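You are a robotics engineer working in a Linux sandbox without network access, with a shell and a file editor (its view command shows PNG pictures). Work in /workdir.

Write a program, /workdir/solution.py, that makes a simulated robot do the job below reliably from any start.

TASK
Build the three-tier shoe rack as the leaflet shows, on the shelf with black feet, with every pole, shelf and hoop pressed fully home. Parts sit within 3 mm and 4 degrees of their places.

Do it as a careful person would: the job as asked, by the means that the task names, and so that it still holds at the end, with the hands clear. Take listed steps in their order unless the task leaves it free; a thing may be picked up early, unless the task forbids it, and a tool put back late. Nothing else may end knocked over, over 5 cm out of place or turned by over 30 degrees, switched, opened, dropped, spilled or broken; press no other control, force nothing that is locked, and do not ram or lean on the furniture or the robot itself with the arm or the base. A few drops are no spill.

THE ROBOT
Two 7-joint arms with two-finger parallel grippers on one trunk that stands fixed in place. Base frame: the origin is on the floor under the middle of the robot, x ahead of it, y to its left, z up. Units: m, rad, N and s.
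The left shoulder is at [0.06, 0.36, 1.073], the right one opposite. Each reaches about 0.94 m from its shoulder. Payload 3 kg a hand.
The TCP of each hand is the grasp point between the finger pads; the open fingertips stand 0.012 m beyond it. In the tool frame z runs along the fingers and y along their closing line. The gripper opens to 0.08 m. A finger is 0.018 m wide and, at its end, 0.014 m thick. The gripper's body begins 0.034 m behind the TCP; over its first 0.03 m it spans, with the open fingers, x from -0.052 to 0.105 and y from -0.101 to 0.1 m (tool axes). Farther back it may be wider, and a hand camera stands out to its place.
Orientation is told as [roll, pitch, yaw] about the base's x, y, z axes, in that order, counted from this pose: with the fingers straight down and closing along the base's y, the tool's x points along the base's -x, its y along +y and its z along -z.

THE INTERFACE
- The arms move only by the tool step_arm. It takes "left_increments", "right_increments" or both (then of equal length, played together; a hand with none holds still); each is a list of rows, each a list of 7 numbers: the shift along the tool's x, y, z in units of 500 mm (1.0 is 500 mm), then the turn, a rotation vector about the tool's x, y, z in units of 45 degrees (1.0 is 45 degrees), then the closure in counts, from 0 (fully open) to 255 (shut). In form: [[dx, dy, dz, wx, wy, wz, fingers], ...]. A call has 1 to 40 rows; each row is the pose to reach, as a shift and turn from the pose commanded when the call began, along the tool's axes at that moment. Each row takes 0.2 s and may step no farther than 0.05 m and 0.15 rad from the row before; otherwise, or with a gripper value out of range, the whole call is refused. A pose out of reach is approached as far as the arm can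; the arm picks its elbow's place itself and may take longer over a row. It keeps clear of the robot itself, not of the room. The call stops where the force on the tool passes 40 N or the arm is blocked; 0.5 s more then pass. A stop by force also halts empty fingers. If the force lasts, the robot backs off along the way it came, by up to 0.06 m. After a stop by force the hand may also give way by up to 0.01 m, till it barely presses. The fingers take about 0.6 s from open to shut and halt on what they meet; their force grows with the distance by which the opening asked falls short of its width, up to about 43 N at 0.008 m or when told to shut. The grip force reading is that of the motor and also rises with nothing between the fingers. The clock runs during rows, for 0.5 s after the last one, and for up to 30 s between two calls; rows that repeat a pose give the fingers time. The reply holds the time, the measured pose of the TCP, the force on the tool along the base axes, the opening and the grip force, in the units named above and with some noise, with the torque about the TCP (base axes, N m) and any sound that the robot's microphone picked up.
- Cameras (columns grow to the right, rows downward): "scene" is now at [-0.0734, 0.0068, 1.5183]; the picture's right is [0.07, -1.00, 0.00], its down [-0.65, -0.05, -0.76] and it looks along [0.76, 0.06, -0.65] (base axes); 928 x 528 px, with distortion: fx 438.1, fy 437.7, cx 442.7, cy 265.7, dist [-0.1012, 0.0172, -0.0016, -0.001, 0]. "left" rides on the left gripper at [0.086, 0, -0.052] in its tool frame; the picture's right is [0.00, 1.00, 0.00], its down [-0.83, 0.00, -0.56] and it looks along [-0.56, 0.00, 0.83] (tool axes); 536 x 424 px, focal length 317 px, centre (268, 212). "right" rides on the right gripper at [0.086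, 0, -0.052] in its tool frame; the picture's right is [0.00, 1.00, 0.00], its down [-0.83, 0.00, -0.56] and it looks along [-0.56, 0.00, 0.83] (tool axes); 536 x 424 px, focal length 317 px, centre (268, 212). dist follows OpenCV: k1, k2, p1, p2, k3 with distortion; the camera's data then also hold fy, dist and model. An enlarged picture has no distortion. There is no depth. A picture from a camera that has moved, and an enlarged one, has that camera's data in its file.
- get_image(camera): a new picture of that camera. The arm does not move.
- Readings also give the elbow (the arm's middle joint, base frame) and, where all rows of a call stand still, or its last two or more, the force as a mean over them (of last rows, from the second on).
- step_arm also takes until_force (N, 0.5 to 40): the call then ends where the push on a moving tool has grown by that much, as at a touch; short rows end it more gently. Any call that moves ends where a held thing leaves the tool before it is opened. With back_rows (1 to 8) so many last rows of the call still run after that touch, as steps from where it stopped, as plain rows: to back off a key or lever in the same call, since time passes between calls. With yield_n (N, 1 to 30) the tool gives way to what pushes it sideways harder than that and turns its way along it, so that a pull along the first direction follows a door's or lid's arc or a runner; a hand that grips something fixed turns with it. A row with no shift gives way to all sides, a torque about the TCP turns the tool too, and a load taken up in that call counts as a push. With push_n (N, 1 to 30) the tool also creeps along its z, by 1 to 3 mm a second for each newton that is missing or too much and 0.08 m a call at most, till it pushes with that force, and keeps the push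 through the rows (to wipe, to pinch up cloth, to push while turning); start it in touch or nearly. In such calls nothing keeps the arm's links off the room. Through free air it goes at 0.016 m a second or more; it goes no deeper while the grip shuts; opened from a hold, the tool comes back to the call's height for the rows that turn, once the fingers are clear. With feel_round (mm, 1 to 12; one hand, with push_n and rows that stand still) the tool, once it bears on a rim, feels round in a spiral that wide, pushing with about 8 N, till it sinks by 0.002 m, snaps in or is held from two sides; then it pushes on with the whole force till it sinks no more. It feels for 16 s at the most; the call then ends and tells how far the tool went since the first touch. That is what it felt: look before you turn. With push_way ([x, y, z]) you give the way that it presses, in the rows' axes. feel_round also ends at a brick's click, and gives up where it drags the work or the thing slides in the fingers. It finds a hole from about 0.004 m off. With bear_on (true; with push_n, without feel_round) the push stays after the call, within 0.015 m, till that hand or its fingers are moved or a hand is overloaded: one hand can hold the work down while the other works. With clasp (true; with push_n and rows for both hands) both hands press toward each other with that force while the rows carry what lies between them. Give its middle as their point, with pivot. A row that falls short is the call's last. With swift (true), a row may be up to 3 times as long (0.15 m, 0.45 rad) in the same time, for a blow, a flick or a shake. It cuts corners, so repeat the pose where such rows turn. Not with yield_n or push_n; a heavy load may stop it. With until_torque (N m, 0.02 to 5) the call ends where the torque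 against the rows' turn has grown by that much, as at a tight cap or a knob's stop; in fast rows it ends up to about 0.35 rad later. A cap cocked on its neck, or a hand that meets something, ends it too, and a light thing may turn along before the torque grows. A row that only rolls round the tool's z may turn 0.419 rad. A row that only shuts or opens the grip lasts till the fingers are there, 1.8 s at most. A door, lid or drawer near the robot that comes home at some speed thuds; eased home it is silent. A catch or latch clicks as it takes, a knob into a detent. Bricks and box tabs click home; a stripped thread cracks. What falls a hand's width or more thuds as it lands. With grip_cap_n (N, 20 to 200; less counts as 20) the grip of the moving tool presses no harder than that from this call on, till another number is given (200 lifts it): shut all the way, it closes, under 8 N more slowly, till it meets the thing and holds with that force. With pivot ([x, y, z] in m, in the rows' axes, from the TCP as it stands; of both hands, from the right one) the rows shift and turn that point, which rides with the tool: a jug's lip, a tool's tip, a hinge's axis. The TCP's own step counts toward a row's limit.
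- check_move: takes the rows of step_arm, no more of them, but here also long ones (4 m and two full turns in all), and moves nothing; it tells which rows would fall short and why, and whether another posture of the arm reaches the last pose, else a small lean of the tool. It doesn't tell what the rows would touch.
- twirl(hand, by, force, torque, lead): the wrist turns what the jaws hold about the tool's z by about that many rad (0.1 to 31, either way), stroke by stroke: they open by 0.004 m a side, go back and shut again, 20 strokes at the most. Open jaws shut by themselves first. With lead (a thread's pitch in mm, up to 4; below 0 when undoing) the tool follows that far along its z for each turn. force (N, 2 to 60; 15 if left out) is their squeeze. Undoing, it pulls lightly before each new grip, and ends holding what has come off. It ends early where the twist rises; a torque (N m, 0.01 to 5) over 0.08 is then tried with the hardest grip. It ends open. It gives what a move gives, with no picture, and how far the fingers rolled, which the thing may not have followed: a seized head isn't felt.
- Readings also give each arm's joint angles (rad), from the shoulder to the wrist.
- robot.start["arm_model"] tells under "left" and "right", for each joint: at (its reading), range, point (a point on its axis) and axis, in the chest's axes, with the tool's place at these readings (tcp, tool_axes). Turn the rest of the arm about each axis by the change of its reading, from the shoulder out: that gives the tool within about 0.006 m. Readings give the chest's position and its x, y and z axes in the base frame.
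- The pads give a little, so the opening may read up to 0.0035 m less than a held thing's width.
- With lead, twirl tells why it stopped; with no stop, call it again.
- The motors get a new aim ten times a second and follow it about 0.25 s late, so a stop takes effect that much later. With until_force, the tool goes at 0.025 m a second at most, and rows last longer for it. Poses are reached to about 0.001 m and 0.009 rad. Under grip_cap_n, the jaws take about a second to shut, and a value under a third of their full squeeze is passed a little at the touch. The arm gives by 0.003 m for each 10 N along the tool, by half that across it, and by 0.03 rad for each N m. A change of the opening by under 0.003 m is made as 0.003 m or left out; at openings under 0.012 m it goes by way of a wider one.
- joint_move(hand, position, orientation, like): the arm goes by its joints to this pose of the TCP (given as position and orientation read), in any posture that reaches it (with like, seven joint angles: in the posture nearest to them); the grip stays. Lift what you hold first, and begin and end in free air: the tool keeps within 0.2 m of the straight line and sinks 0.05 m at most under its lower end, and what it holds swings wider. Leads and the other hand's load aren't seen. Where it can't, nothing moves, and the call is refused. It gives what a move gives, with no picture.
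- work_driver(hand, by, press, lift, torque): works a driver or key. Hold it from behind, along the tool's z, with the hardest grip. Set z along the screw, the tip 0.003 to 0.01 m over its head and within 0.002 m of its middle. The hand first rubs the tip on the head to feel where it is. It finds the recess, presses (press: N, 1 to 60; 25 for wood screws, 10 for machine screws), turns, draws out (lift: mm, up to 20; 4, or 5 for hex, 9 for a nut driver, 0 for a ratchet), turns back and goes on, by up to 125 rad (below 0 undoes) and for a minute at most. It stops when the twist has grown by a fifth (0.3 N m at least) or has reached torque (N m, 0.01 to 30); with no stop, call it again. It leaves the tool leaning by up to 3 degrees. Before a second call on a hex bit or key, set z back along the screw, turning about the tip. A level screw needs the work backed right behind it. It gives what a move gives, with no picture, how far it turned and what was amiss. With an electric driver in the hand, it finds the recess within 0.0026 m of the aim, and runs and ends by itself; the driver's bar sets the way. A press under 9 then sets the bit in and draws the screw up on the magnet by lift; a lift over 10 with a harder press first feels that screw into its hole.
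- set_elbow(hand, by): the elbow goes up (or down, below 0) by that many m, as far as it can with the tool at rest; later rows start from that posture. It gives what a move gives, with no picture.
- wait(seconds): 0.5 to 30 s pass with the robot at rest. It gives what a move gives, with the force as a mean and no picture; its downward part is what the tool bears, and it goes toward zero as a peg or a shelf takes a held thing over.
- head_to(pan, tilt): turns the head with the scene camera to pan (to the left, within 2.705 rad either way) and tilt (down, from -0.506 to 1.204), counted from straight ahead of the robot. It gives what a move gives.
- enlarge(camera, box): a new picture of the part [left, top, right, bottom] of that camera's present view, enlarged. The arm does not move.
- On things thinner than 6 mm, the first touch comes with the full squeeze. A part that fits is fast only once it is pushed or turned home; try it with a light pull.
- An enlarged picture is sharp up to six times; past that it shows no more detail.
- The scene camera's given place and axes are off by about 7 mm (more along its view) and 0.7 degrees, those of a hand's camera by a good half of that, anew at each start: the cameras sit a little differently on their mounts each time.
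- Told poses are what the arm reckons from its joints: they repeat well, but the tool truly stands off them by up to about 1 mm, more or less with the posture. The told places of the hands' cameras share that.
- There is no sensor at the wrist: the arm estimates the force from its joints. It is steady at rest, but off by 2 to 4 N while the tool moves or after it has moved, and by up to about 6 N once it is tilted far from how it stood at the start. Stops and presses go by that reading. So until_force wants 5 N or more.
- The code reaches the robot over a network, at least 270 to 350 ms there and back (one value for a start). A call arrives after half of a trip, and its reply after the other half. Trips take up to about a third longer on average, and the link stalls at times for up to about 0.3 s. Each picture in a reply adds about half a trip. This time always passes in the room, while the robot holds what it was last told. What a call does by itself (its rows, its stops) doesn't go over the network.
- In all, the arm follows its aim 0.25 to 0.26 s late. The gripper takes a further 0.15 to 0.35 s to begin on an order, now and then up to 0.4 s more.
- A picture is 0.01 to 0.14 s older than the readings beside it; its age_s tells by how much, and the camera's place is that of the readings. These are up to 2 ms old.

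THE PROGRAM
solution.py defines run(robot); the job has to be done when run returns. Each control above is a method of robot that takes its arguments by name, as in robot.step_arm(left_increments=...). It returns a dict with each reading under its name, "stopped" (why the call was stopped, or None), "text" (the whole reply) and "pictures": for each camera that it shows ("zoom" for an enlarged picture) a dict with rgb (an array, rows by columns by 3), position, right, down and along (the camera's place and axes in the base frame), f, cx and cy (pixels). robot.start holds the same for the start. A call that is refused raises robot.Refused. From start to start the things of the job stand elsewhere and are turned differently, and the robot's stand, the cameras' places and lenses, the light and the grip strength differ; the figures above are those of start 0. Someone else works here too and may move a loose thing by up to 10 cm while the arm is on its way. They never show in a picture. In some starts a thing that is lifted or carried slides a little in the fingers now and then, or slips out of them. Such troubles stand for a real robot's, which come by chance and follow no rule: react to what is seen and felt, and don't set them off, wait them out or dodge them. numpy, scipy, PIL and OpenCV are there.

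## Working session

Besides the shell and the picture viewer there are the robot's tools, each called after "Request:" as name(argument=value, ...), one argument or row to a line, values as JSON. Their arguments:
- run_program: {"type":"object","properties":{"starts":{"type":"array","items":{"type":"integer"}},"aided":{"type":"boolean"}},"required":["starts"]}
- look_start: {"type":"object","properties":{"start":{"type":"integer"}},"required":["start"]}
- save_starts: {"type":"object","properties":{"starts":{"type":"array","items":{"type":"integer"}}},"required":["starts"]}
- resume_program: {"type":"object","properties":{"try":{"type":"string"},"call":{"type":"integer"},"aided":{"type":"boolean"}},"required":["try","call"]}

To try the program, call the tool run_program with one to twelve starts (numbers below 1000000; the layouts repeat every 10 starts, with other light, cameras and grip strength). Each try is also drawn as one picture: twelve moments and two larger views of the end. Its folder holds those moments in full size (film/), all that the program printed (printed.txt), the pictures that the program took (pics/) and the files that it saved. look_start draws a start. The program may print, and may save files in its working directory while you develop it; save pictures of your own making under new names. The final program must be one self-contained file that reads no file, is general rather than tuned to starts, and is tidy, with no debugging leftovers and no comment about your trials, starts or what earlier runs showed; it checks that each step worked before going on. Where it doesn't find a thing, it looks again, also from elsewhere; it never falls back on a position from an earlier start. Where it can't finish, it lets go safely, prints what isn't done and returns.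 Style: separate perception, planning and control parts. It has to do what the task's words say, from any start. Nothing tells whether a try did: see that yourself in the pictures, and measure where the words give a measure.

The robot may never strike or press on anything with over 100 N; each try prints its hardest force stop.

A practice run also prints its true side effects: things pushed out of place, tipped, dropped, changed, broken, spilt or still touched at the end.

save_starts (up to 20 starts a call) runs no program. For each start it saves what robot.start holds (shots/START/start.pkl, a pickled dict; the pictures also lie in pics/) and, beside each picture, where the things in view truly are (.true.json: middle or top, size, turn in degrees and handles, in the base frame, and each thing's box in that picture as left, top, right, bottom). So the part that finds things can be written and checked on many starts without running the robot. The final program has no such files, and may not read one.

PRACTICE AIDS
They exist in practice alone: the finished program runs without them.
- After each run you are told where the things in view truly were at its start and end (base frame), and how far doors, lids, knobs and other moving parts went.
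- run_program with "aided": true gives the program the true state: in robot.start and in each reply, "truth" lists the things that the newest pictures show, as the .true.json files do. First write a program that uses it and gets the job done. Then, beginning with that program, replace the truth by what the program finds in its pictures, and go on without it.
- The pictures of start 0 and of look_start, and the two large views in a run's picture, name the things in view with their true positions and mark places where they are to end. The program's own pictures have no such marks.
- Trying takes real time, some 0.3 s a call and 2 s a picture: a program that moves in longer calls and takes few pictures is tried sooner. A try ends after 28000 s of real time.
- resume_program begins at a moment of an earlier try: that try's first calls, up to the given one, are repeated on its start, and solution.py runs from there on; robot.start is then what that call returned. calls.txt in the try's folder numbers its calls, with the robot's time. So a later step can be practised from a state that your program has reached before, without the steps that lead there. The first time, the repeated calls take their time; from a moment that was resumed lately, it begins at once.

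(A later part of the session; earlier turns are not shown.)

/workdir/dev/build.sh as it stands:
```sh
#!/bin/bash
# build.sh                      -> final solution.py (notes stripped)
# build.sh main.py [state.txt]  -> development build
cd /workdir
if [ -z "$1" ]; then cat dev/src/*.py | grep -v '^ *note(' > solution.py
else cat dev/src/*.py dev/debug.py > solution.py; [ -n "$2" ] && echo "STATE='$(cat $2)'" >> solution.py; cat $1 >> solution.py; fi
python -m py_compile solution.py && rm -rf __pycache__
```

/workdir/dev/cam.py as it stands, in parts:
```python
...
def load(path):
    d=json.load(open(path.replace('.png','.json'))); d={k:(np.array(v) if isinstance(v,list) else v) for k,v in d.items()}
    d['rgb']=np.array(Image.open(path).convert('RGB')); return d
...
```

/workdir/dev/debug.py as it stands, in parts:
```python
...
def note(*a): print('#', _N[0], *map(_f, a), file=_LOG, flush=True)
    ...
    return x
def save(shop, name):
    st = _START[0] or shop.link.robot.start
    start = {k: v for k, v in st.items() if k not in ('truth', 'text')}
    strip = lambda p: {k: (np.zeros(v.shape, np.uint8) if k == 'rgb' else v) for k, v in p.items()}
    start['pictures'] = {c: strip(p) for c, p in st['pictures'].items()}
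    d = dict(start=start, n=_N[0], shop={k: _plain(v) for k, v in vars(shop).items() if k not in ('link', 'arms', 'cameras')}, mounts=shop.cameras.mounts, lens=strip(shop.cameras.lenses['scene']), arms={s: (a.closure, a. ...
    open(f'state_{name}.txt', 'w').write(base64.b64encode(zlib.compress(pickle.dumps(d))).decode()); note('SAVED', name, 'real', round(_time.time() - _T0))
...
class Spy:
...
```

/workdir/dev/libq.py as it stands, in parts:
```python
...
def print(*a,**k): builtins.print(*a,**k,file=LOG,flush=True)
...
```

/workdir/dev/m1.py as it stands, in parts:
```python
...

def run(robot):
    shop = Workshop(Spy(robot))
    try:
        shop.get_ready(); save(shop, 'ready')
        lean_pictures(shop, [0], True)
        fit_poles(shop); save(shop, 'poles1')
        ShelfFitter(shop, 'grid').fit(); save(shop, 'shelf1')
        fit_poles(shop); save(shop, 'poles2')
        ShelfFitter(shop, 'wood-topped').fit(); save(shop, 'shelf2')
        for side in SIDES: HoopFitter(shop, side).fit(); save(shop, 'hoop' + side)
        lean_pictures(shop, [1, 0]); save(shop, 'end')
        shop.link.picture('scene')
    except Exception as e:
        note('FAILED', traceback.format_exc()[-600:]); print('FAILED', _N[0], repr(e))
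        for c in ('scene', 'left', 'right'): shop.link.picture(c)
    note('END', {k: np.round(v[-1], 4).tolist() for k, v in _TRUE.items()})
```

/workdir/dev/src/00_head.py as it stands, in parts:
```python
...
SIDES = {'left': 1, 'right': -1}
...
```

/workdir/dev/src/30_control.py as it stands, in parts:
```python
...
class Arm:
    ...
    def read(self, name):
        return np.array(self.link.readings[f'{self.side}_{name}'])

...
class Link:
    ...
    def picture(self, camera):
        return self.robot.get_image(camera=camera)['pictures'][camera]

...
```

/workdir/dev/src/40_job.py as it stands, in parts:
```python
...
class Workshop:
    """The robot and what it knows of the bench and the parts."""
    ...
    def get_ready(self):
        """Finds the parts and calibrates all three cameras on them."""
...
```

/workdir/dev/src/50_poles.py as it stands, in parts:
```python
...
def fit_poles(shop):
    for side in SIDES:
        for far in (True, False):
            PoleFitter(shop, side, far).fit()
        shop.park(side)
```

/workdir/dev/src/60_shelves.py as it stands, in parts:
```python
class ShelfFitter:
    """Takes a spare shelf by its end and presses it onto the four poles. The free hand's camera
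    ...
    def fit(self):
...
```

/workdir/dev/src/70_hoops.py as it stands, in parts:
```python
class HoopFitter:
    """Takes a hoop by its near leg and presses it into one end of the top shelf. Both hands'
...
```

```bash
cd /workdir; for s in 0 5 6 2 1 3; do echo == $s; grep -E "^# [0-9]+ (tops|deck|END|bench|inspect)" runs/037_start$s/log.txt | cut -c1-150; grep -E "^T" runs/037_start$s/log.txt | grep -E "shelf" | tail -3; done; grep END runs/037_start5/log.txt | cut -c1-1500
```

```text
== 0
# 143 tops [-0.0012 -0.0006  0.0013] ([-0.8 -0.3] [1.1 0.2] [-0.3  0.2] [0.2 0.1]) (1.0000 0.8917 0.8583 0.9000)
# 182 inspect 4 0.0001 ((-0.7000 -0.6000 4.0000) (-0.6000 -0.3000 4.2000) (0.2000 -0.3000 4.2000) (0.2000 -0.6000 3.9000))
# 248 inspect 4 0.0000 ((-0.3000 -0.3000 -1.5000) (-0.3000 0.1000 -1.4000) (0.9000 0.1000 -0.5000) (0.9000 -0.4000 -0.6000))
# 373 tops [-0.0019 -0.0023  0.0007] ([ 0.7 -0.2] [-0.5  0.3] [-0.  -0.2] [0. 0.]) (1.0000 1.0000 0.8500 1.0000)
# 412 inspect 4 0.0001 ((-0.3000 0.5000 4.7000) (-0.3000 0.7000 4.2000) (0.3000 0.7000 2.4000) (0.3000 0.5000 3.0000))
# 476 inspect 4 0.0000 ((-1.1000 0.8000 0.1000) (-1.1000 0.4000 -0.4000) (-2.1000 0.5000 -2.4000) (-2.1000 0.8000 -1.9000))
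# 480 deck [ 0.7929 -0.0293  1.1601] [0.0536 0.9986 0.    ] 4 0.0002
# 551 deck [ 0.7926 -0.0353  1.1641] [0.0576 0.9983 0.    ] 3 0.0042
T 529 wood-topped shelf [0.789, -0.036, 1.146] 88.0 0
T 570 grid shelf [0.79, -0.034, 0.953] -93.0 0
T 591 wood-topped shelf [0.789, -0.034, 1.146] 87.0 0
== 5
# 154 tops [-0.0016  0.0011  0.0018] ([-0.  0.] [0.2 0.3] [-0.9  0.1] [ 0.6 -0.2]) (1.0000 1.0000 1.0000 1.0000)
# 193 inspect 4 0.0001 ((-0.7000 -1.1000 4.5000) (-0.6000 -0.8000 4.2000) (0.3000 -0.8000 4.3000) (0.3000 -1.1000 4.6000))
# 257 inspect 4 0.0001 ((-0.2000 -0.3000 -0.1000) (-0.2000 0.0000 -0.4000) (0.7000 0.0000 0.1000) (0.7000 -0.3000 0.4000))
# 374 tops [-0.0025 -0.0002 -0.0011] ([0.9 0.2] [-0.8 -0.1] [0.3 0.1] [-0.3 -0.4]) (1.0000 1.0000 1.0000 1.0000)
# 413 inspect 4 0.0001 ((-0.0000 0.8000 3.9000) (-0.0000 1.0000 4.3000) (0.5000 1.0000 3.8000) (0.5000 0.8000 3.5000))
# 478 inspect 4 0.0000 ((1.1000 0.4000 -0.9000) (1.1000 0.1000 -0.4000) (0.2000 0.1000 -1.1000) (0.2000 0.4000 -1.5000))
# 482 deck [ 0.7638 -0.0348  1.1635] [0.0037 1.     0.    ] 4 0.0004
# 548 deck [ 0.7615 -0.035   1.1628] [0.0018 1.     0.    ] 2 0.0004
T 438 wood-topped shelf [0.764, -0.034, 1.147] 90.0 1
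T 456 wood-topped shelf [0.764, -0.034, 1.145] 90.0 0
T 536 wood-topped shelf [0.762, -0.035, 1.145] 90.0 0
== 6
# 151 tops [-0.001   0.0013  0.0007] ([-0.   0.3] [ 0. -0.] [-0.9  0.2] [ 0.7 -0.3]) (0.9250 0.9167 0.9750 1.0000)
# 190 inspect 4 0.0001 ((-0.9000 -0.3000 4.8000) (-0.9000 -0.1000 4.6000) (-0.3000 -0.1000 4.6000) (-0.3000 -0.3000 4.8000))
# 254 inspect 4 0.0001 ((-0.3000 -1.0000 -0.1000) (-0.3000 -0.7000 -0.2000) (0.6000 -0.7000 -0.1000) (0.6000 -1.0000 0.1000))
# 372 tops [-0.0019  0.0007 -0.0014] ([ 1.  -0.1] [-0.8  0.1] [ 0.4 -0.1] [-0.5 -0.1]) (1.0000 1.0000 0.9250 1.0000)
T 383 wood-topped shelf [0.815, -0.178, 1.214] 45.0 1
T 384 wood-topped shelf [0.778, -0.086, 1.148] 68.0 18
T 385 wood-topped shelf [0.77, -0.045, 1.148] 88.0 18
== 2
# 150 tops [-0.0019  0.0011  0.003 ] ([ 0.1 -0.4] [0.4 0.4] [-0.1  0.9] [-0.4 -0.8]) (0.9667 0.9917 0.9667 1.0000)
# 184 inspect 4 0.0001 ((-0.2000 -0.6000 5.0000) (-0.2000 -0.2000 4.6000) (0.7000 -0.2000 3.3000) (0.7000 -0.6000 3.7000))
# 249 inspect 4 0.0000 ((-1.1000 -0.2000 0.6000) (-1.1000 0.7000 0.3000) (1.3000 0.7000 -1.7000) (1.3000 -0.2000 -1.3000))
# 374 tops [-0.0005  0.0008 -0.0043] ([-0.6  0.6] [ 0.2 -0.8] [0.6 0.1] [-0.4  0.1]) (1.0000 0.9833 0.9417 1.0000)
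T 384 wood-topped shelf [0.81, -0.469, 0.963] -2.0 5
T 385 wood-topped shelf [0.808, -0.469, 0.958] -2.0 6
T 386 wood-topped shelf [0.808, -0.469, 0.96] -2.0 5
== 1
# 150 tops [-0.0008 -0.0007  0.0022] ([0.1 0.2] [0.1 0. ] [-1.   0.8] [ 0.5 -0.8]) (0.9167 0.9917 0.8417 1.0000)
# 190 inspect 4 0.0001 ((-0.4000 -0.1000 2.9000) (-0.4000 -0.2000 2.7000) (-0.5000 -0.2000 3.6000) (-0.5000 -0.1000 3.8000))
# 255 inspect 4 0.0001 ((-0.1000 0.5000 -1.7000) (-0.1000 0.6000 -1.8000) (0.2000 0.6000 -0.8000) (0.2000 0.5000 -0.8000))
T 203 grid shelf [0.763, -0.036, 0.956] -90.0 1
T 230 grid shelf [0.763, -0.036, 0.954] -90.0 0
T 244 grid shelf [0.763, -0.036, 0.952] -90.0 0
== 3
# 149 tops [-0.0021  0.0007  0.0021] ([-0.3 -0. ] [0.6 0.3] [-1.1  0.6] [ 0.6 -0.6]) (0.9667 0.8833 1.0000 1.0000)
# 185 inspect 4 0.0001 ((-0.2000 -0.5000 4.9000) (-0.2000 -0.4000 4.8000) (-0.1000 -0.4000 4.1000) (-0.1000 -0.5000 4.1000))
# 250 inspect 4 0.0001 ((-0.1000 -0.3000 0.2000) (-0.0000 0.2000 0.1000) (1.3000 0.2000 -1.0000) (1.3000 -0.3000 -0.9000))
T 177 grid shelf [0.76, -0.034, 0.957] -92.0 0
T 207 grid shelf [0.76, -0.034, 0.955] -92.0 1
T 225 grid shelf [0.76, -0.034, 0.953] -92.0 0
```

```bash
cd /workdir; for s in 0 5 1 3; do echo == $s; grep -E "^# [0-9]+ (top |press |enter)" runs/037_start$s/log.txt | cut -c1-130 | head -24| paste - - - | sed -e 's/# //g' -e 's/  */ /g'; done; ls runs/037_start5; cat runs/037_start5/printed.txt | tail -5; python - <<'E'
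import pickle
s=pickle.load(open('/workdir/shots/4/start.pkl','rb')); print(s.keys())
E
cat shots/4/pics/*scene.true.json | head -c 1500
```

```text
== 0
42 enter 0.0087 [ 0.0001 -0.0001 -0.0087] [-0.0008 -0.0005 0.1793]	47 press True [ 0.0002 -0.0007 0.1724]	50 top (0.9333 0.0098 [0.0004 0.0003 0. ])
65 enter 0.0084 [ 0.0007 -0.0009 -0.0084] [-0.0009 0. 0.1796]	70 press True [-0.0002 0.0001 0.1718]	73 top (1.0000 0.0096 [-0.0007 0.0003 0. ])
91 enter 0.0075 [ 0.0007 -0. -0.0075] [-0.0006 -0.0001 0.1805]	97 press True [0.0004 0.0003 0.172 ]	100 top (1.0000 0.0096 [-0.0005 0.0004 0. ])
116 enter 0.0062 [ 0.0003 0.0011 -0.0062] [ 0.0018 -0.0003 0.1818]	122 press True [ 0.0008 -0.0001 0.1714]	125 top (0.9500 0.0096 [0.0003 0.0002 0. ])
265 enter 0.0074 [-0.0003 -0.0002 -0.0074] [-0.0005 0.0002 0.1806]	272 press True [ 0.0007 -0. 0.1713]	275 top (0.9667 0.0097 [0.0006 0.0008 0. ])
289 enter 0.0006 [-0.0005 0.0001 -0.0006] [-0.0006 -0.0008 0.1874]	294 enter 0.0075 [ 0.0005 0. -0.0075] [ 0. -0.001 0.1805]	301 press True [ 0.0004 -0.0002 0.1706]
304 top (0.9667 0.0095 [-0.0008 -0.0003 0. ])	321 enter 0.0076 [ 0.0002 0.0006 -0.0076] [-0.0019 -0.0005 0.1804]	327 press True [ 0.0002 -0.0007 0.1709]
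330 top (1.0000 0.0096 [ 0.0007 -0.0008 0. ])	346 enter 0.0074 [ 0.0005 -0.0002 -0.0074] [-0.0013 -0.0011 0.1806]	352 press True [0.0004 0.0002 0.1706]
== 5
44 enter 0.0065 [ 0.0008 0.0001 -0.0065] [-0.0002 0.0002 0.1815]	50 press True [ 0.0004 -0. 0.1719]	53 top (1.0000 0.0094 [-0.0002 0.0004 0. ])
69 enter 0.0054 [ 0.0004 -0.0002 -0.0054] [-0.0022 -0.0012 0.1826]	76 press True [ 0.0001 -0.0002 0.172 ]	79 top (0.9917 0.0095 [0.0003 0.0003 0. ])
95 enter 0.0065 [ 0.0001 -0.0002 -0.0065] [0.0016 0.0017 0.1815]	102 press True [0.0011 0.0006 0.1716]	105 top (0.9833 0.0099 [0.0004 0.0009 0. ])
121 enter 0.0000 [-0.0002 0.0003 -0. ] [-0.0001 0.0002 0.188 ]	126 enter 0.0076 [ 0.0008 0.0003 -0.0076] [ 0.0012 -0.0005 0.1804]	133 press True [-0.0006 0.0005 0.1716]
136 top (1.0000 0.0098 [-0.0005 0.0008 0. ])	272 enter 0.0074 [ 0.0003 0.0001 -0.0074] [ 0.0011 -0.0013 0.1806]	278 press True [ 0.0002 -0.0002 0.1712]
281 top (1.0000 0.0096 [0.0008 0.0002 0. ])	297 enter 0.0066 [ 0.0009 -0.0007 -0.0066] [-0.0012 -0. 0.1814]	304 press True [0.0004 0.0002 0.1713]
307 top (1.0000 0.0094 [-0.0013 0.0012 0. ])	325 enter 0.0078 [-0.0003 -0.0003 -0.0078] [-0.0016 0.0006 0.1802]	331 press True [ 0.0001 -0.0005 0.1709]
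334 top (0.9917 0.0099 [ 0.0007 -0.0005 0. ])	348 enter 0.0092 [ 0.0006 0.0003 -0.0092] [ 0.0011 -0.0004 0.1788]	353 press True [0.0006 0. 0.1711]
== 1
44 enter 0.0069 [ 0.0005 -0.0001 -0.0069] [-0.0012 0.0004 0.1811]	50 press True [0.0007 0.0002 0.1717]	53 top (0.9917 0.0094 [-0.0002 0.0003 0. ])
69 enter 0.0064 [ 0.0007 -0.0007 -0.0064] [-0.001 -0. 0.1816]	76 press True [ 0. -0.0001 0.172 ]	79 top (0.9583 0.0095 [-0.0013 0.0009 0. ])
97 enter 0.0070 [ 0.0013 0.0002 -0.007 ] [ 0.0022 -0.0001 0.181 ]	103 press True [0.0003 0.0004 0.1716]	106 top (1.0000 0.0096 [-0.0008 -0.0003 0. ])
122 enter 0.0071 [ 0.0006 0.0005 -0.0071] [ 0.0007 -0.0009 0.1809]	129 press True [-0.0006 -0.0009 0.1717]	132 top (0.9667 0.0097 [-0.0006 -0.0013 0. ])
271 enter 0.0063 [ 0.0001 0.0004 -0.0063] [ 0.0024 -0.0001 0.1817]	279 press True [0.0005 0.0003 0.1712]	282 top (0.9333 0.0095 [ 0.0002 -0.0009 0. ])
296 enter 0.0080 [ 0.0007 0.0004 -0.008 ] [-0.0017 0.0004 0.18 ]	302 press True [ 0.0004 -0.0008 0.1711]	305 top (1.0000 0.0094 [-0.0009 -0.0003 0. ])
323 enter 0.0081 [ 0.0002 0.0003 -0.0081] [-0.0012 0.0009 0.1799]	329 press True [0.0003 0.0001 0.171 ]	332 top (0.9583 0.0098 [ 0.001 -0.0001 0. ])
== 3
46 enter 0.0065 [ 0.0005 0.0003 -0.0065] [-0.0004 -0.0009 0.1815]	54 press True [ 0.0006 -0.0001 0.1714]	57 top (0.9833 0.0095 [0.0007 0.0006 0. ])
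73 enter 0.0088 [ 0.0006 -0.0006 -0.0088] [-0.0004 0.0007 0.1792]	78 press True [0.0003 0.0001 0.1711]	81 top (1.0000 0.0095 [-0.0001 0.0006 0. ])
97 enter 0.0082 [ 0.001 -0.0002 -0.0082] [0.0029 0.0004 0.1798]	103 press True [0.0002 0.0004 0.1715]	106 top (1.0000 0.0099 [-0.0005 0.0014 0. ])
121 enter 0.0057 [ 0.0009 0.0003 -0.0057] [ 0.0016 -0.0001 0.1823]	128 press True [-0.0005 -0.0002 0.1717]	131 top (1.0000 0.0098 [-0.0013 0.0001 0. ])
265 enter 0.0066 [-0.0003 -0.0003 -0.0066] [-0.0002 0.0012 0.1814]	272 press True [ 0.0006 -0.0004 0.1708]	275 top (0.8583 0.0096 [0.001 0.0003 0. ])
291 enter 0.0071 [ 0.001 -0.0001 -0.0071] [-0.0012 0.0005 0.1809]	298 press True [-0.0003 0.0004 0.1703]	301 top (0.9917 0.0095 [-0.0009 0.0008 0. ])
319 enter 0.0069 [ 0.0001 0. -0.0069] [-0.0026 0.0019 0.1811]	325 press True [0.0001 0.0001 0.1707]	328 top (0.9917 0.0099 [0.001 0.0006 0. ])
calls.txt
film
film.png
log.txt
pics
printed.txt
solution.py
state_hoopleft.txt
state_hoopright.txt
state_poles1.txt
state_poles2.txt
state_ready.txt
state_shelf1.txt
state_shelf2.txt
dict_keys(['stopped', 'text', 'time_s', 'left_position', 'left_orientation', 'left_force', 'left_moment', 'left_finger_gap', 'left_grasp_force', 'left_joint angles', 'left_elbow', 'right_position', 'right_orientation', 'right_force', 'right_moment', 'right_finger_gap', 'right_grasp_force', 'right_joint angles', 'right_elbow', 'chest position', 'chest axes', 'head pan, tilt', 'pictures', 'arm_model'])
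{"time_s": 0.0, "things": [{"name": "footed shelf", "centre": [0.765, -0.035, 0.76], "size": [0.508, 0.203, 0.039], "yaw": -90.0, "tilt": 0, "foot_top_z": [0.74, 0.779], "box": [382, 236, 591, 311]}, {"name": "grid shelf", "centre": [0.85, 0.422, 0.787], "size": [0.505, 0.2, 0.036], "yaw": 0.0, "tilt": 0, "foot_top_z": [0.769, 0.805], "box": [248, 184, 374, 304]}, {"name": "wood-topped shelf", "centre": [0.85, -0.492, 0.788], "size": [0.505, 0.2, 0.039], "yaw": 0.0, "tilt": 0, "foot_top_z": [0.769, 0.808], "box": [607, 215, 730, 332]}, {"name": "copper pole", "centre": [0.63, 0.27, 0.834], "size": [0.023, 0.022, 0.188], "yaw": -90.0, "tilt": 0, "foot_top_z": [0.74, 0.928], "box": [341, 242, 360, 301]}, {"name": "copper pole", "centre": [0.685, 0.27, 0.834], "size": [0.023, 0.022, 0.188], "yaw": -90.0, "tilt": 0, "foot_top_z": [0.74, 0.928], "box": [348, 227, 366, 285]}, {"name": "copper pole", "centre": [0.74, 0.27, 0.834], "size": [0.023, 0.022, 0.188], "yaw": -90.0, "tilt": 0, "foot_top_z": [0.74, 0.928], "box": [354, 213, 370, 270]}, {"name": "copper pole", "centre": [0.795, 0.27, 0.834], "size": [0.023, 0.022, 0.188], "yaw": -90.0, "tilt": 0, "foot_top_z": [0.74, 0.928], "box": [359, 203, 375, 256]}, {"name": "copper pole", "centre": [0.63, -0.34, 0.834], "size": [0.023, 0.022, 0.188], "yaw": -90.0, "tilt": 0, "foot_top_z": [0.74, 0.928], "box": [611, 260, 642, 319]}, {"name": "copper pole", "centre": [0.685, -0.34, 0.834], "size": [0.023, 0.022, 0.188], "yaw": -90.0, "ti
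```

```bash
cd /workdir && python - <<'E'
p='dev/debug.py'; s=open(p).read()
s=s.replace('''def save(shop, name):
''','''def truths(shop, name):
    _N[0] += 1
    things = shop.link.robot.get_image(camera='scene').get('truth') or []
    if isinstance(things, dict): things = things.get('things', [])
    base = [t for t in things if t['name'] == 'footed shelf']
    if not base: return
    b = np.array(base[0]['centre']); out = [f"base {b} {base[0]['yaw']}"]
    mm = lambda c: np.round((np.array(c) - [b[0], b[1], 0]) * 1e3, 1).tolist()
    near = [t for t in things if 'centre' in t and abs(t['centre'][1] - b[1]) < 0.27 and t['centre'][2] > 0.845]
    for lo, hi in ((0.845, 0.9), (1.0, 1.1)):
        ps = [t['centre'] for t in near if 'pole' in t['name'] and lo < t['centre'][2] < hi]
        if ps: out.append(f"poles{len(ps)} {mm(np.mean(ps, 0))} zmax {max(p[2] for p in ps)}")
    out += [f"{t['name'][:4]} {mm(t['centre'])}" for t in near if 'pole' not in t['name']]
    note('TRUE', name, *out)
def save(shop, name):
    truths(shop, name)
''')
open(p,'w').write(s)
open('dev/m1.py','w').write('''
def run(robot):
    shop = Workshop(Spy(robot))
    try:
        shop.get_ready(); save(shop, 'ready')
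        fit_poles(shop); save(shop, 'poles1')
        ShelfFitter(shop, 'grid').fit(); save(shop, 'shelf1')
        fit_poles(shop); save(shop, 'poles2')
        ShelfFitter(shop, 'wood-topped').fit(); save(shop, 'shelf2')
        for side in SIDES: HoopFitter(shop, side).fit(); save(shop, 'hoop' + side)
    except Exception as e:
        note('FAILED', traceback.format_exc()[-600:]); print('FAILED', _N[0], repr(e))
        for c in ('scene', 'left', 'right'): shop.link.picture(c)
''')
E
dev/build.sh dev/m1.py
```

```text
(no output)
```

Request:
run_program(
  starts=[1,2,3,7,8,9,10,11],
  aided=true,
)

```text
start 1: the program ran to its end; ended at 1005 s after 627 calls; force stops 0; side effects: none; picture: runs/040_start1/film.png
truly, at the start (base frame, m): footed shelf middle [0.765, -0.035, 0.76], turned -90.0 degrees; grid shelf middle [0.855, 0.427, 0.787], turned 0.0 degrees; wood-topped shelf middle [0.795, -0.51, 0.788], turned 2.0 degrees; copper pole middle [0.607, 0.271, 0.834], turned -91.0 degrees; copper pole middle [0.662, 0.27, 0.834], turned -91.0 degrees; copper pole middle [0.717, 0.268, 0.834], turned -91.0 degrees; copper pole middle [0.772, 0.267, 0.834], turned -91.0 degrees; copper pole middle [0.643, -0.328, 0.834], turned -92.0 degrees; copper pole middle [0.698, -0.33, 0.834], turned -92.0 degrees; copper pole middle [0.753, -0.331, 0.834], turned -92.0 degrees; copper pole middle [0.808, -0.333, 0.834], turned -92.0 degrees; copper hoop middle [0.932, 0.262, 0.802], turned -91.0 degrees; copper hoop middle [0.968, -0.337, 0.802], turned -92.0 degrees; drying block middle [0.812, 0.266, 0.754], turned -91.0 degrees
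truly, at the end (base frame, m): footed shelf middle [0.764, -0.036, 0.759], turned -90.0 degrees; grid shelf middle [0.764, -0.036, 0.952], turned -90.0 degrees; wood-topped shelf middle [0.763, -0.036, 1.145], turned 90.0 degrees; copper pole middle [0.852, 0.204, 1.048], turned -97.0 degrees; copper pole middle [0.676, 0.205, 1.048], turned -8.0 degrees; copper pole middle [0.676, 0.205, 0.857], turned -99.0 degrees; copper pole middle [0.852, 0.205, 0.857], turned -121.0 degrees; copper pole middle [0.851, -0.277, 1.048], turned -89.0 degrees; copper pole middle [0.675, -0.276, 1.048], turned -176.0 degrees; copper pole middle [0.676, -0.276, 0.857], turned -88.0 degrees; copper pole middle [0.852, -0.276, 0.857], turned -65.0 degrees; copper hoop middle [0.764, 0.204, 1.196], turned -90.0 degrees; copper hoop middle [0.762, -0.277, 1.196], turned -90.0 degrees

start 2: the program ran to its end; ended at 1010 s after 624 calls; force stops 0; side effects: none; picture: runs/040_start2/film.png
truly, at the start (base frame, m): footed shelf middle [0.75, -0.043, 0.76], turned -90.0 degrees; grid shelf middle [0.866, 0.423, 0.787], turned 1.0 degrees; wood-topped shelf middle [0.808, -0.489, 0.788], turned -3.0 degrees; copper pole middle [0.628, 0.261, 0.834], turned -89.0 degrees; copper pole middle [0.683, 0.261, 0.834], turned -89.0 degrees; copper pole middle [0.738, 0.262, 0.834], turned -89.0 degrees; copper pole middle [0.793, 0.263, 0.834], turned -89.0 degrees; copper pole middle [0.63, -0.34, 0.834], turned -90.0 degrees; copper pole middle [0.685, -0.34, 0.834], turned -90.0 degrees; copper pole middle [0.74, -0.34, 0.834], turned -90.0 degrees; copper pole middle [0.795, -0.34, 0.834], turned -90.0 degrees; copper hoop middle [0.953, 0.264, 0.802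], turned -89.0 degrees; copper hoop middle [0.955, -0.34, 0.802], turned -90.0 degrees
truly, at the end (base frame, m): footed shelf middle [0.748, -0.043, 0.759], turned -90.0 degrees; grid shelf middle [0.748, -0.043, 0.952], turned -90.0 degrees; wood-topped shelf middle [0.747, -0.043, 1.145], turned 89.0 degrees; copper pole middle [0.837, 0.197, 1.048], turned -6.0 degrees; copper pole middle [0.661, 0.199, 1.048], turned -8.0 degrees; copper pole middle [0.661, 0.198, 0.857], turned -98.0 degrees; copper pole middle [0.837, 0.197, 0.857], turned -119.0 degrees; copper pole middle [0.833, -0.284, 1.048], turned -178.0 degrees; copper pole middle [0.657, -0.283, 1.048], turned -177.0 degrees; copper pole middle [0.658, -0.283, 0.857], turned -87.0 degrees; copper pole middle [0.834, -0.284, 0.857], turned -88.0 degrees; copper hoop middle [0.749, 0.198, 1.196], turned -91.0 degrees; copper hoop middle [0.745, -0.283, 1.196], turned -91.0 degrees

start 3: the program ran to its end; ended at 1061 s after 635 calls; force stops 0; side effects: none; picture: runs/040_start3/film.png
truly, at the start (base frame, m): footed shelf middle [0.762, -0.034, 0.76], turned -92.0 degrees; grid shelf middle [0.819, 0.417, 0.787], turned 4.0 degrees; wood-topped shelf middle [0.841, -0.494, 0.788], turned 1.0 degrees; copper pole middle [0.604, 0.265, 0.834], turned -90.0 degrees; copper pole middle [0.659, 0.264, 0.834], turned -90.0 degrees; copper pole middle [0.714, 0.264, 0.834], turned -90.0 degrees; copper pole middle [0.769, 0.264, 0.834], turned -90.0 degrees; copper pole middle [0.628, -0.328, 0.834], turned -90.0 degrees; copper pole middle [0.683, -0.329, 0.834], turned -90.0 degrees; copper pole middle [0.738, -0.329, 0.834], turned -90.0 degrees; copper pole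 middle [0.793, -0.329, 0.834], turned -90.0 degrees; copper hoop middle [0.929, 0.263, 0.802], turned -90.0 degrees; copper hoop middle [0.953, -0.329, 0.802], turned -90.0 degrees; drying block middle [0.833, -0.329, 0.754], turned -90.0 degrees
truly, at the end (base frame, m): footed shelf middle [0.76, -0.034, 0.759], turned -92.0 degrees; grid shelf middle [0.759, -0.034, 0.952], turned -93.0 degrees; wood-topped shelf middle [0.758, -0.033, 1.145], turned 87.0 degrees; copper pole middle [0.858, 0.203, 1.048], turned -96.0 degrees; copper pole middle [0.683, 0.211, 1.048], turned -22.0 degrees; copper pole middle [0.683, 0.211, 0.857], turned -98.0 degrees; copper pole middle [0.859, 0.203, 0.857], turned -6.0 degrees; copper pole middle [0.835, -0.278, 1.048], turned -88.0 degrees; copper pole middle [0.659, -0.269, 1.048], turned -176.0 degrees; copper pole middle [0.661, -0.27, 0.857], turned -87.0 degrees; copper pole middle [0.837, -0.278, 0.857], turned -88.0 degrees; copper hoop middle [0.77, 0.207, 1.196], turned -93.0 degrees; copper hoop middle [0.746, -0.274, 1.196], turned -93.0 degrees

start 7: the program ran to its end; ended at 1102 s after 637 calls; force stops 0; side effects: none; picture: runs/040_start7/film.png
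truly, at the start (base frame, m): footed shelf middle [0.765, -0.035, 0.76], turned -90.0 degrees; grid shelf middle [0.85, 0.422, 0.787], turned 0.0 degrees; wood-topped shelf middle [0.85, -0.492, 0.788], turned 0.0 degrees; copper pole middle [0.63, 0.27, 0.834], turned -90.0 degrees; copper pole middle [0.685, 0.27, 0.834], turned -90.0 degrees; copper pole middle [0.74, 0.27, 0.834], turned -90.0 degrees; copper pole middle [0.795, 0.27, 0.834], turned -90.0 degrees; copper pole middle [0.63, -0.34, 0.834], turned -90.0 degrees; copper pole middle [0.685, -0.34, 0.834], turned -90.0 degrees; copper pole middle [0.74, -0.34, 0.834], turned -90.0 degrees; copper pole middle [0.795, -0.34, 0.834], turned -90.0 degrees; copper hoop middle [0.955, 0.27, 0.802], turned -90.0 degrees; copper hoop middle [0.955, -0.34, 0.802], turned -90.0 degrees; drying block middle [0.835, -0.34, 0.754], turned -90.0 degrees; drying rest middle [0.85, -0.492, 0.762], turned -90.0 degrees
truly, at the end (base frame, m): footed shelf middle [0.764, -0.034, 0.759], turned -90.0 degrees; grid shelf middle [0.763, -0.034, 0.952], turned -90.0 degrees; wood-topped shelf middle [0.763, -0.034, 1.145], turned 90.0 degrees; copper pole middle [0.852, 0.206, 1.048], turned -95.0 degrees; copper pole middle [0.676, 0.207, 1.048], turned -7.0 degrees; copper pole middle [0.676, 0.207, 0.857], turned -97.0 degrees; copper pole middle [0.852, 0.206, 0.857], turned -120.0 degrees; copper pole middle [0.85, -0.275, 1.048], turned -87.0 degrees; copper pole middle [0.674, -0.274, 1.048], turned -176.0 degrees; copper pole middle [0.675, -0.275, 0.857], turned -86.0 degrees; copper pole middle [0.851, -0.275, 0.857], turned -63.0 degrees; copper hoop middle [0.764, 0.206, 1.196], turned -90.0 degrees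; copper hoop middle [0.761, -0.275, 1.196], turned -90.0 degrees

start 8: the program ran to its end; ended at 1073 s after 642 calls; force stops 0; side effects: none; picture: runs/040_start8/film.png
truly, at the start (base frame, m): footed shelf middle [0.765, -0.035, 0.76], turned -90.0 degrees; grid shelf middle [0.85, 0.422, 0.787], turned 0.0 degrees; wood-topped shelf middle [0.85, -0.492, 0.788], turned 0.0 degrees; copper pole middle [0.63, 0.27, 0.834], turned -90.0 degrees; copper pole middle [0.685, 0.27, 0.834], turned -90.0 degrees; copper pole middle [0.74, 0.27, 0.834], turned -90.0 degrees; copper pole middle [0.795, 0.27, 0.834], turned -90.0 degrees; copper pole middle [0.63, -0.34, 0.834], turned -90.0 degrees; copper pole middle [0.685, -0.34, 0.834], turned -90.0 degrees; copper pole middle [0.74, -0.34, 0.834], turned -90.0 degrees; copper pole middle [0.795, -0.34, 0.834], turned -90.0 degrees; copper hoop middle [0.955, 0.27, 0.802], turned -90.0 degrees; copper hoop middle [0.955, -0.34, 0.802], turned -90.0 degrees; drying block middle [0.835, 0.27, 0.754], turned -90.0 degrees; drying block middle [0.835, -0.34, 0.754], turned -90.0 degrees; drying rest middle [0.85, 0.422, 0.762], turned -90.0 degrees
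truly, at the end (base frame, m): footed shelf middle [0.764, -0.036, 0.759], turned -90.0 degrees; grid shelf middle [0.764, -0.037, 0.952], turned -91.0 degrees; wood-topped shelf middle [0.763, -0.037, 1.145], turned 89.0 degrees; copper pole middle [0.854, 0.203, 1.048], turned -96.0 degrees; copper pole middle [0.678, 0.205, 1.048], turned -7.0 degrees; copper pole middle [0.678, 0.205, 0.857], turned -98.0 degrees; copper pole middle [0.854, 0.203, 0.857], turned -120.0 degrees; copper pole middle [0.849, -0.278, 1.048], turned -87.0 degrees; copper pole middle [0.673, -0.276, 1.048], turned -176.0 degrees; copper pole middle [0.674, -0.276, 0.857], turned -87.0 degrees; copper pole middle [0.85, -0.278, 0.857], turned -63.0 degrees; copper hoop middle [0.766, 0.203, 1.196], turned -91.0 degrees; copper hoop middle [0.76, -0.278, 1.196], turned -91.0 degrees

start 9: the program ran to its end; ended at 1086 s after 643 calls; force stops 0; side effects: none; picture: runs/040_start9/film.png
truly, at the start (base frame, m): footed shelf middle [0.765, -0.035, 0.76], turned -90.0 degrees; grid shelf middle [0.85, 0.422, 0.787], turned 0.0 degrees; wood-topped shelf middle [0.85, -0.492, 0.788], turned 0.0 degrees; copper pole middle [0.63, 0.27, 0.834], turned -90.0 degrees; copper pole middle [0.685, 0.27, 0.834], turned -90.0 degrees; copper pole middle [0.74, 0.27, 0.834], turned -90.0 degrees; copper pole middle [0.795, 0.27, 0.834], turned -90.0 degrees; copper pole middle [0.63, -0.34, 0.834], turned -90.0 degrees; copper pole middle [0.685, -0.34, 0.834], turned -90.0 degrees; copper pole middle [0.74, -0.34, 0.834], turned -90.0 degrees; copper pole middle [0.795, -0.34, 0.834], turned -90.0 degrees; copper hoop middle [0.955, 0.27, 0.802], turned -90.0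 degrees; copper hoop middle [0.955, -0.34, 0.802], turned -90.0 degrees; drying block middle [0.835, 0.27, 0.754], turned -90.0 degrees; drying block middle [0.835, -0.34, 0.754], turned -90.0 degrees
truly, at the end (base frame, m): footed shelf middle [0.765, -0.035, 0.759], turned -90.0 degrees; grid shelf middle [0.764, -0.035, 0.952], turned -90.0 degrees; wood-topped shelf middle [0.763, -0.035, 1.145], turned 90.0 degrees; copper pole middle [0.852, 0.205, 1.048], turned -95.0 degrees; copper pole middle [0.676, 0.206, 1.048], turned -7.0 degrees; copper pole middle [0.677, 0.206, 0.857], turned -97.0 degrees; copper pole middle [0.853, 0.205, 0.857], turned -5.0 degrees; copper pole middle [0.851, -0.276, 1.048], turned -87.0 degrees; copper pole middle [0.675, -0.275, 1.048], turned -177.0 degrees; copper pole middle [0.676, -0.276, 0.857], turned -86.0 degrees; copper pole middle [0.852, -0.276, 0.857], turned -63.0 degrees; copper hoop middle [0.764, 0.205, 1.196], turned -90.0 degrees; copper hoop middle [0.762, -0.276, 1.196], turned -90.0 degrees

start 10: the program ran to its end; ended at 1110 s after 638 calls; force stops 0; side effects: none; picture: runs/040_start10/film.png
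truly, at the start (base frame, m): footed shelf middle [0.791, -0.029, 0.76], turned -93.0 degrees; grid shelf middle [0.827, 0.433, 0.787], turned -2.0 degrees; wood-topped shelf middle [0.844, -0.513, 0.788], turned 0.0 degrees; copper pole middle [0.605, 0.271, 0.834], turned -90.0 degrees; copper pole middle [0.66, 0.271, 0.834], turned -90.0 degrees; copper pole middle [0.715, 0.271, 0.834], turned -90.0 degrees; copper pole middle [0.77, 0.272, 0.834], turned -90.0 degrees; copper pole middle [0.647, -0.353, 0.834], turned -87.0 degrees; copper pole middle [0.702, -0.35, 0.834], turned -87.0 degrees; copper pole middle [0.757, -0.346, 0.834], turned -87.0 degrees; copper pole middle [0.812, -0.343, 0.834], turned -87.0 degrees; copper hoop middle [0.93, 0.272, 0.802], turned -90.0 degrees; copper hoop middle [0.972, -0.333, 0.802], turned -87.0 degrees; drying block middle [0.81, 0.272, 0.754], turned -90.0 degrees; drying rest middle [0.827, 0.433, 0.762], turned -92.0 degrees; drying block middle [0.852, -0.34, 0.754], turned -87.0 degrees
truly, at the end (base frame, m): footed shelf middle [0.79, -0.028, 0.759], turned -94.0 degrees; grid shelf middle [0.79, -0.028, 0.952], turned -94.0 degrees; wood-topped shelf middle [0.789, -0.029, 1.145], turned 86.0 degrees; copper pole middle [0.893, 0.206, 1.048], turned -95.0 degrees; copper pole middle [0.718, 0.217, 1.048], turned -96.0 degrees; copper pole middle [0.718, 0.217, 0.857], turned -96.0 degrees; copper pole middle [0.893, 0.206, 0.857], turned -95.0 degrees; copper pole middle [0.861, -0.275, 1.048], turned -83.0 degrees; copper pole middle [0.685, -0.263, 1.048], turned -173.0 degrees; copper pole middle [0.686, -0.263, 0.857], turned -82.0 degrees; copper pole middle [0.862, -0.274, 0.857], turned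 -174.0 degrees; copper hoop middle [0.805, 0.211, 1.196], turned -94.0 degrees; copper hoop middle [0.772, -0.269, 1.196], turned -94.0 degrees

start 11: the program ran to its end; ended at 1022 s after 618 calls; force stops 0; side effects: none; picture: runs/040_start11/film.png
truly, at the start (base frame, m): footed shelf middle [0.765, -0.035, 0.76], turned -90.0 degrees; grid shelf middle [0.855, 0.427, 0.787], turned 0.0 degrees; wood-topped shelf middle [0.795, -0.51, 0.788], turned 2.0 degrees; copper pole middle [0.607, 0.271, 0.834], turned -91.0 degrees; copper pole middle [0.662, 0.27, 0.834], turned -91.0 degrees; copper pole middle [0.717, 0.268, 0.834], turned -91.0 degrees; copper pole middle [0.772, 0.267, 0.834], turned -91.0 degrees; copper pole middle [0.643, -0.328, 0.834], turned -92.0 degrees; copper pole middle [0.698, -0.33, 0.834], turned -92.0 degrees; copper pole middle [0.753, -0.331, 0.834], turned -92.0 degrees; copper pole middle [0.808, -0.333, 0.834], turned -92.0 degrees; copper hoop middle [0.932, 0.262, 0.802], turned -91.0 degrees; copper hoop middle [0.968, -0.337, 0.802], turned -92.0 degrees; drying block middle [0.848, -0.334, 0.754], turned -92.0 degrees; drying rest middle [0.795, -0.51, 0.762], turned -88.0 degrees
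truly, at the end (base frame, m): footed shelf middle [0.765, -0.036, 0.759], turned -90.0 degrees; grid shelf middle [0.764, -0.036, 0.952], turned -90.0 degrees; wood-topped shelf middle [0.763, -0.036, 1.145], turned 90.0 degrees; copper pole middle [0.853, 0.204, 1.048], turned -97.0 degrees; copper pole middle [0.677, 0.205, 1.048], turned -7.0 degrees; copper pole middle [0.677, 0.205, 0.857], turned -98.0 degrees; copper pole middle [0.853, 0.204, 0.857], turned -120.0 degrees; copper pole middle [0.851, -0.277, 1.048], turned -89.0 degrees; copper pole middle [0.675, -0.276, 1.048], turned -177.0 degrees; copper pole middle [0.676, -0.277, 0.857], turned -88.0 degrees; copper pole middle [0.852, -0.277, 0.857], turned -65.0 degrees; copper hoop middle [0.765, 0.204, 1.196], turned -90.0 degrees; copper hoop middle [0.762, -0.277, 1.196], turned -90.0 degrees
```

```bash
cd /workdir
cat > dev/sum.sh <<'E'
#!/bin/bash
# sum.sh RUN : one-screen summary of a batch
for R in /workdir/runs/$1_start*; do echo "== ${R##*_} $(grep -E '^# [0-9]+ TRUE' $R/log.txt | tail -1 | sed -e 's/^# [0-9]* TRUE//' -e 's/, /,/g' -e 's/  */ /g'| cut -c1-230)"
grep -E "PRIED|FAILED|RETRY|EXC" $R/log.txt | cut -c1-160
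grep -E "leant|left the tool|thud|touch[a-z]* " $R/log.txt | grep -v '^#' | sed -e 's/ \[.*\] / /' | cut -c1-200
done
E
chmod +x dev/sum.sh; dev/sum.sh 040; for s in 3 9; do grep TRUE runs/040_start$s/log.txt | sed -e 's/, /,/g' -e 's/  */ /g' | cut -c1-200; done
```

```text
== start1  hoopright base [ 0.764 -0.036 0.759] -90.0 poles4 [0.0,0.5,857.0] zmax 0.857 poles4 [-0.5,-0.0,1048.0] zmax 1.048 grid [0.0,0.0,952.0] wood [-1.0,0.0,1145.0] copp [0.0,240.0,1196.0] copp [-2.0,-241.0,1196.0]
== start10  hoopright base [ 0.79 -0.028 0.759] -94.0 poles4 [-0.2,-0.5,857.0] zmax 0.857 poles4 [-0.8,-0.8,1048.0] zmax 1.048 grid [0.0,0.0,952.0] wood [-1.0,-1.0,1145.0] copp [15.0,239.0,1196.0] copp [-18.0,-241.0,1196.0]
== start11  hoopright base [ 0.765 -0.036 0.759] -90.0 poles4 [-0.5,-0.3,857.0] zmax 0.857 poles4 [-1.0,-0.0,1048.0] zmax 1.048 grid [-1.0,0.0,952.0] wood [-2.0,0.0,1145.0] copp [0.0,240.0,1196.0] copp [-3.0,-241.0,1196.0]
== start2  hoopright base [ 0.748 -0.043 0.759] -90.0 poles4 [-0.5,0.0,857.0] zmax 0.857 poles4 [-1.0,0.3,1048.0] zmax 1.048 grid [0.0,0.0,952.0] wood [-1.0,0.0,1145.0] copp [1.0,241.0,1196.0] copp [-3.0,-240.0,1196.0]
== start3  hoopright base [ 0.76 -0.034 0.759] -92.0 poles4 [0.0,0.5,857.0] zmax 0.857 poles4 [-1.2,0.8,1048.0] zmax 1.048 grid [-1.0,0.0,952.0] wood [-2.0,1.0,1145.0] copp [10.0,241.0,1196.0] copp [-14.0,-240.0,1196.0]
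== start7  hoopright base [ 0.764 -0.034 0.759] -90.0 poles4 [-0.5,-0.3,857.0] zmax 0.857 poles4 [-1.0,-0.0,1048.0] zmax 1.048 grid [-1.0,0.0,952.0] wood [-1.0,0.0,1145.0] copp [0.0,240.0,1196.0] copp [-3.0,-241.0,1196.0]
== start8  hoopright base [ 0.764 -0.036 0.759] -90.0 poles4 [0.0,-0.5,857.0] zmax 0.857 poles4 [-0.5,-0.5,1048.0] zmax 1.048 grid [0.0,-1.0,952.0] wood [-1.0,-1.0,1145.0] copp [2.0,239.0,1196.0] copp [-4.0,-242.0,1196.0]
== start9  hoopright base [ 0.765 -0.035 0.759] -90.0 poles4 [-0.5,-0.3,857.0] zmax 0.857 poles4 [-1.5,-0.0,1048.0] zmax 1.048 grid [-1.0,0.0,952.0] wood [-2.0,0.0,1145.0] copp [-1.0,240.0,1196.0] copp [-3.0,-241.0,1196.0]
# 31 TRUE ready base [ 0.762 -0.034 0.76 ] -92.0
# 133 TRUE poles1 base [ 0.761 -0.034 0.76 ] -92.0 poles4 [-0.8,0.3,857.0] zmax 0.857
# 268 TRUE shelf1 base [ 0.761 -0.034 0.76 ] -92.0 poles4 [-0.5,0.0,857.0] zmax 0.857 grid [0.0,0.0,952.0]
# 379 TRUE poles2 base [ 0.761 -0.034 0.76 ] -92.0 poles4 [-0.5,0.3,857.0] zmax 0.857 poles4 [-1.0,0.3,1048.0] zmax 1.048 grid [-1.0,0.0,952.0]
# 510 TRUE shelf2 base [ 0.761 -0.034 0.759] -92.0 poles4 [-0.5,0.0,857.0] zmax 0.857 poles4 [-0.5,0.0,1048.0] zmax 1.048 grid [-1.0,0.0,952.0] wood [-1.0,0.0,1145.0]
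# 571 TRUE hoopleft base [ 0.76 -0.034 0.759] -92.0 poles4 [0.0,0.0,857.0] zmax 0.857 poles4 [0.0,0.0,1048.0] zmax 1.048 grid [0.0,0.0,952.0] wood [0.0,0.0,1145.0] copp [9.0,241.0,1196.0]
# 635 TRUE hoopright base [ 0.76 -0.034 0.759] -92.0 poles4 [0.0,0.5,857.0] zmax 0.857 poles4 [-1.2,0.8,1048.0] zmax 1.048 grid [-1.0,0.0,952.0] wood [-2.0,1.0,1145.0] copp [10.0,241.0,1196.0] copp [-
# 29 TRUE ready base [ 0.765 -0.035 0.76 ] -90.0
# 147 TRUE poles1 base [ 0.765 -0.035 0.76 ] -90.0 poles4 [-0.2,-0.0,857.0] zmax 0.857
# 267 TRUE shelf1 base [ 0.765 -0.035 0.76 ] -90.0 poles4 [-0.0,-0.3,857.0] zmax 0.857 grid [0.0,0.0,952.0]
# 375 TRUE poles2 base [ 0.765 -0.035 0.76 ] -90.0 poles4 [-0.0,-0.5,857.0] zmax 0.857 poles4 [-0.0,-0.5,1048.0] zmax 1.048 grid [0.0,0.0,952.0]
# 507 TRUE shelf2 base [ 0.765 -0.035 0.759] -90.0 poles4 [-0.0,-0.5,857.0] zmax 0.857 poles4 [0.0,-0.5,1048.0] zmax 1.048 grid [0.0,0.0,952.0] wood [0.0,0.0,1145.0]
# 575 TRUE hoopleft base [ 0.765 -0.035 0.759] -90.0 poles4 [-0.5,-0.0,857.0] zmax 0.857 poles4 [-0.5,0.5,1048.0] zmax 1.048 grid [0.0,0.0,952.0] wood [-1.0,1.0,1145.0] copp [-1.0,241.0,1196.0]
# 643 TRUE hoopright base [ 0.765 -0.035 0.759] -90.0 poles4 [-0.5,-0.3,857.0] zmax 0.857 poles4 [-1.5,-0.0,1048.0] zmax 1.048 grid [-1.0,0.0,952.0] wood [-2.0,0.0,1145.0] copp [-1.0,240.0,1196.0] cop
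```

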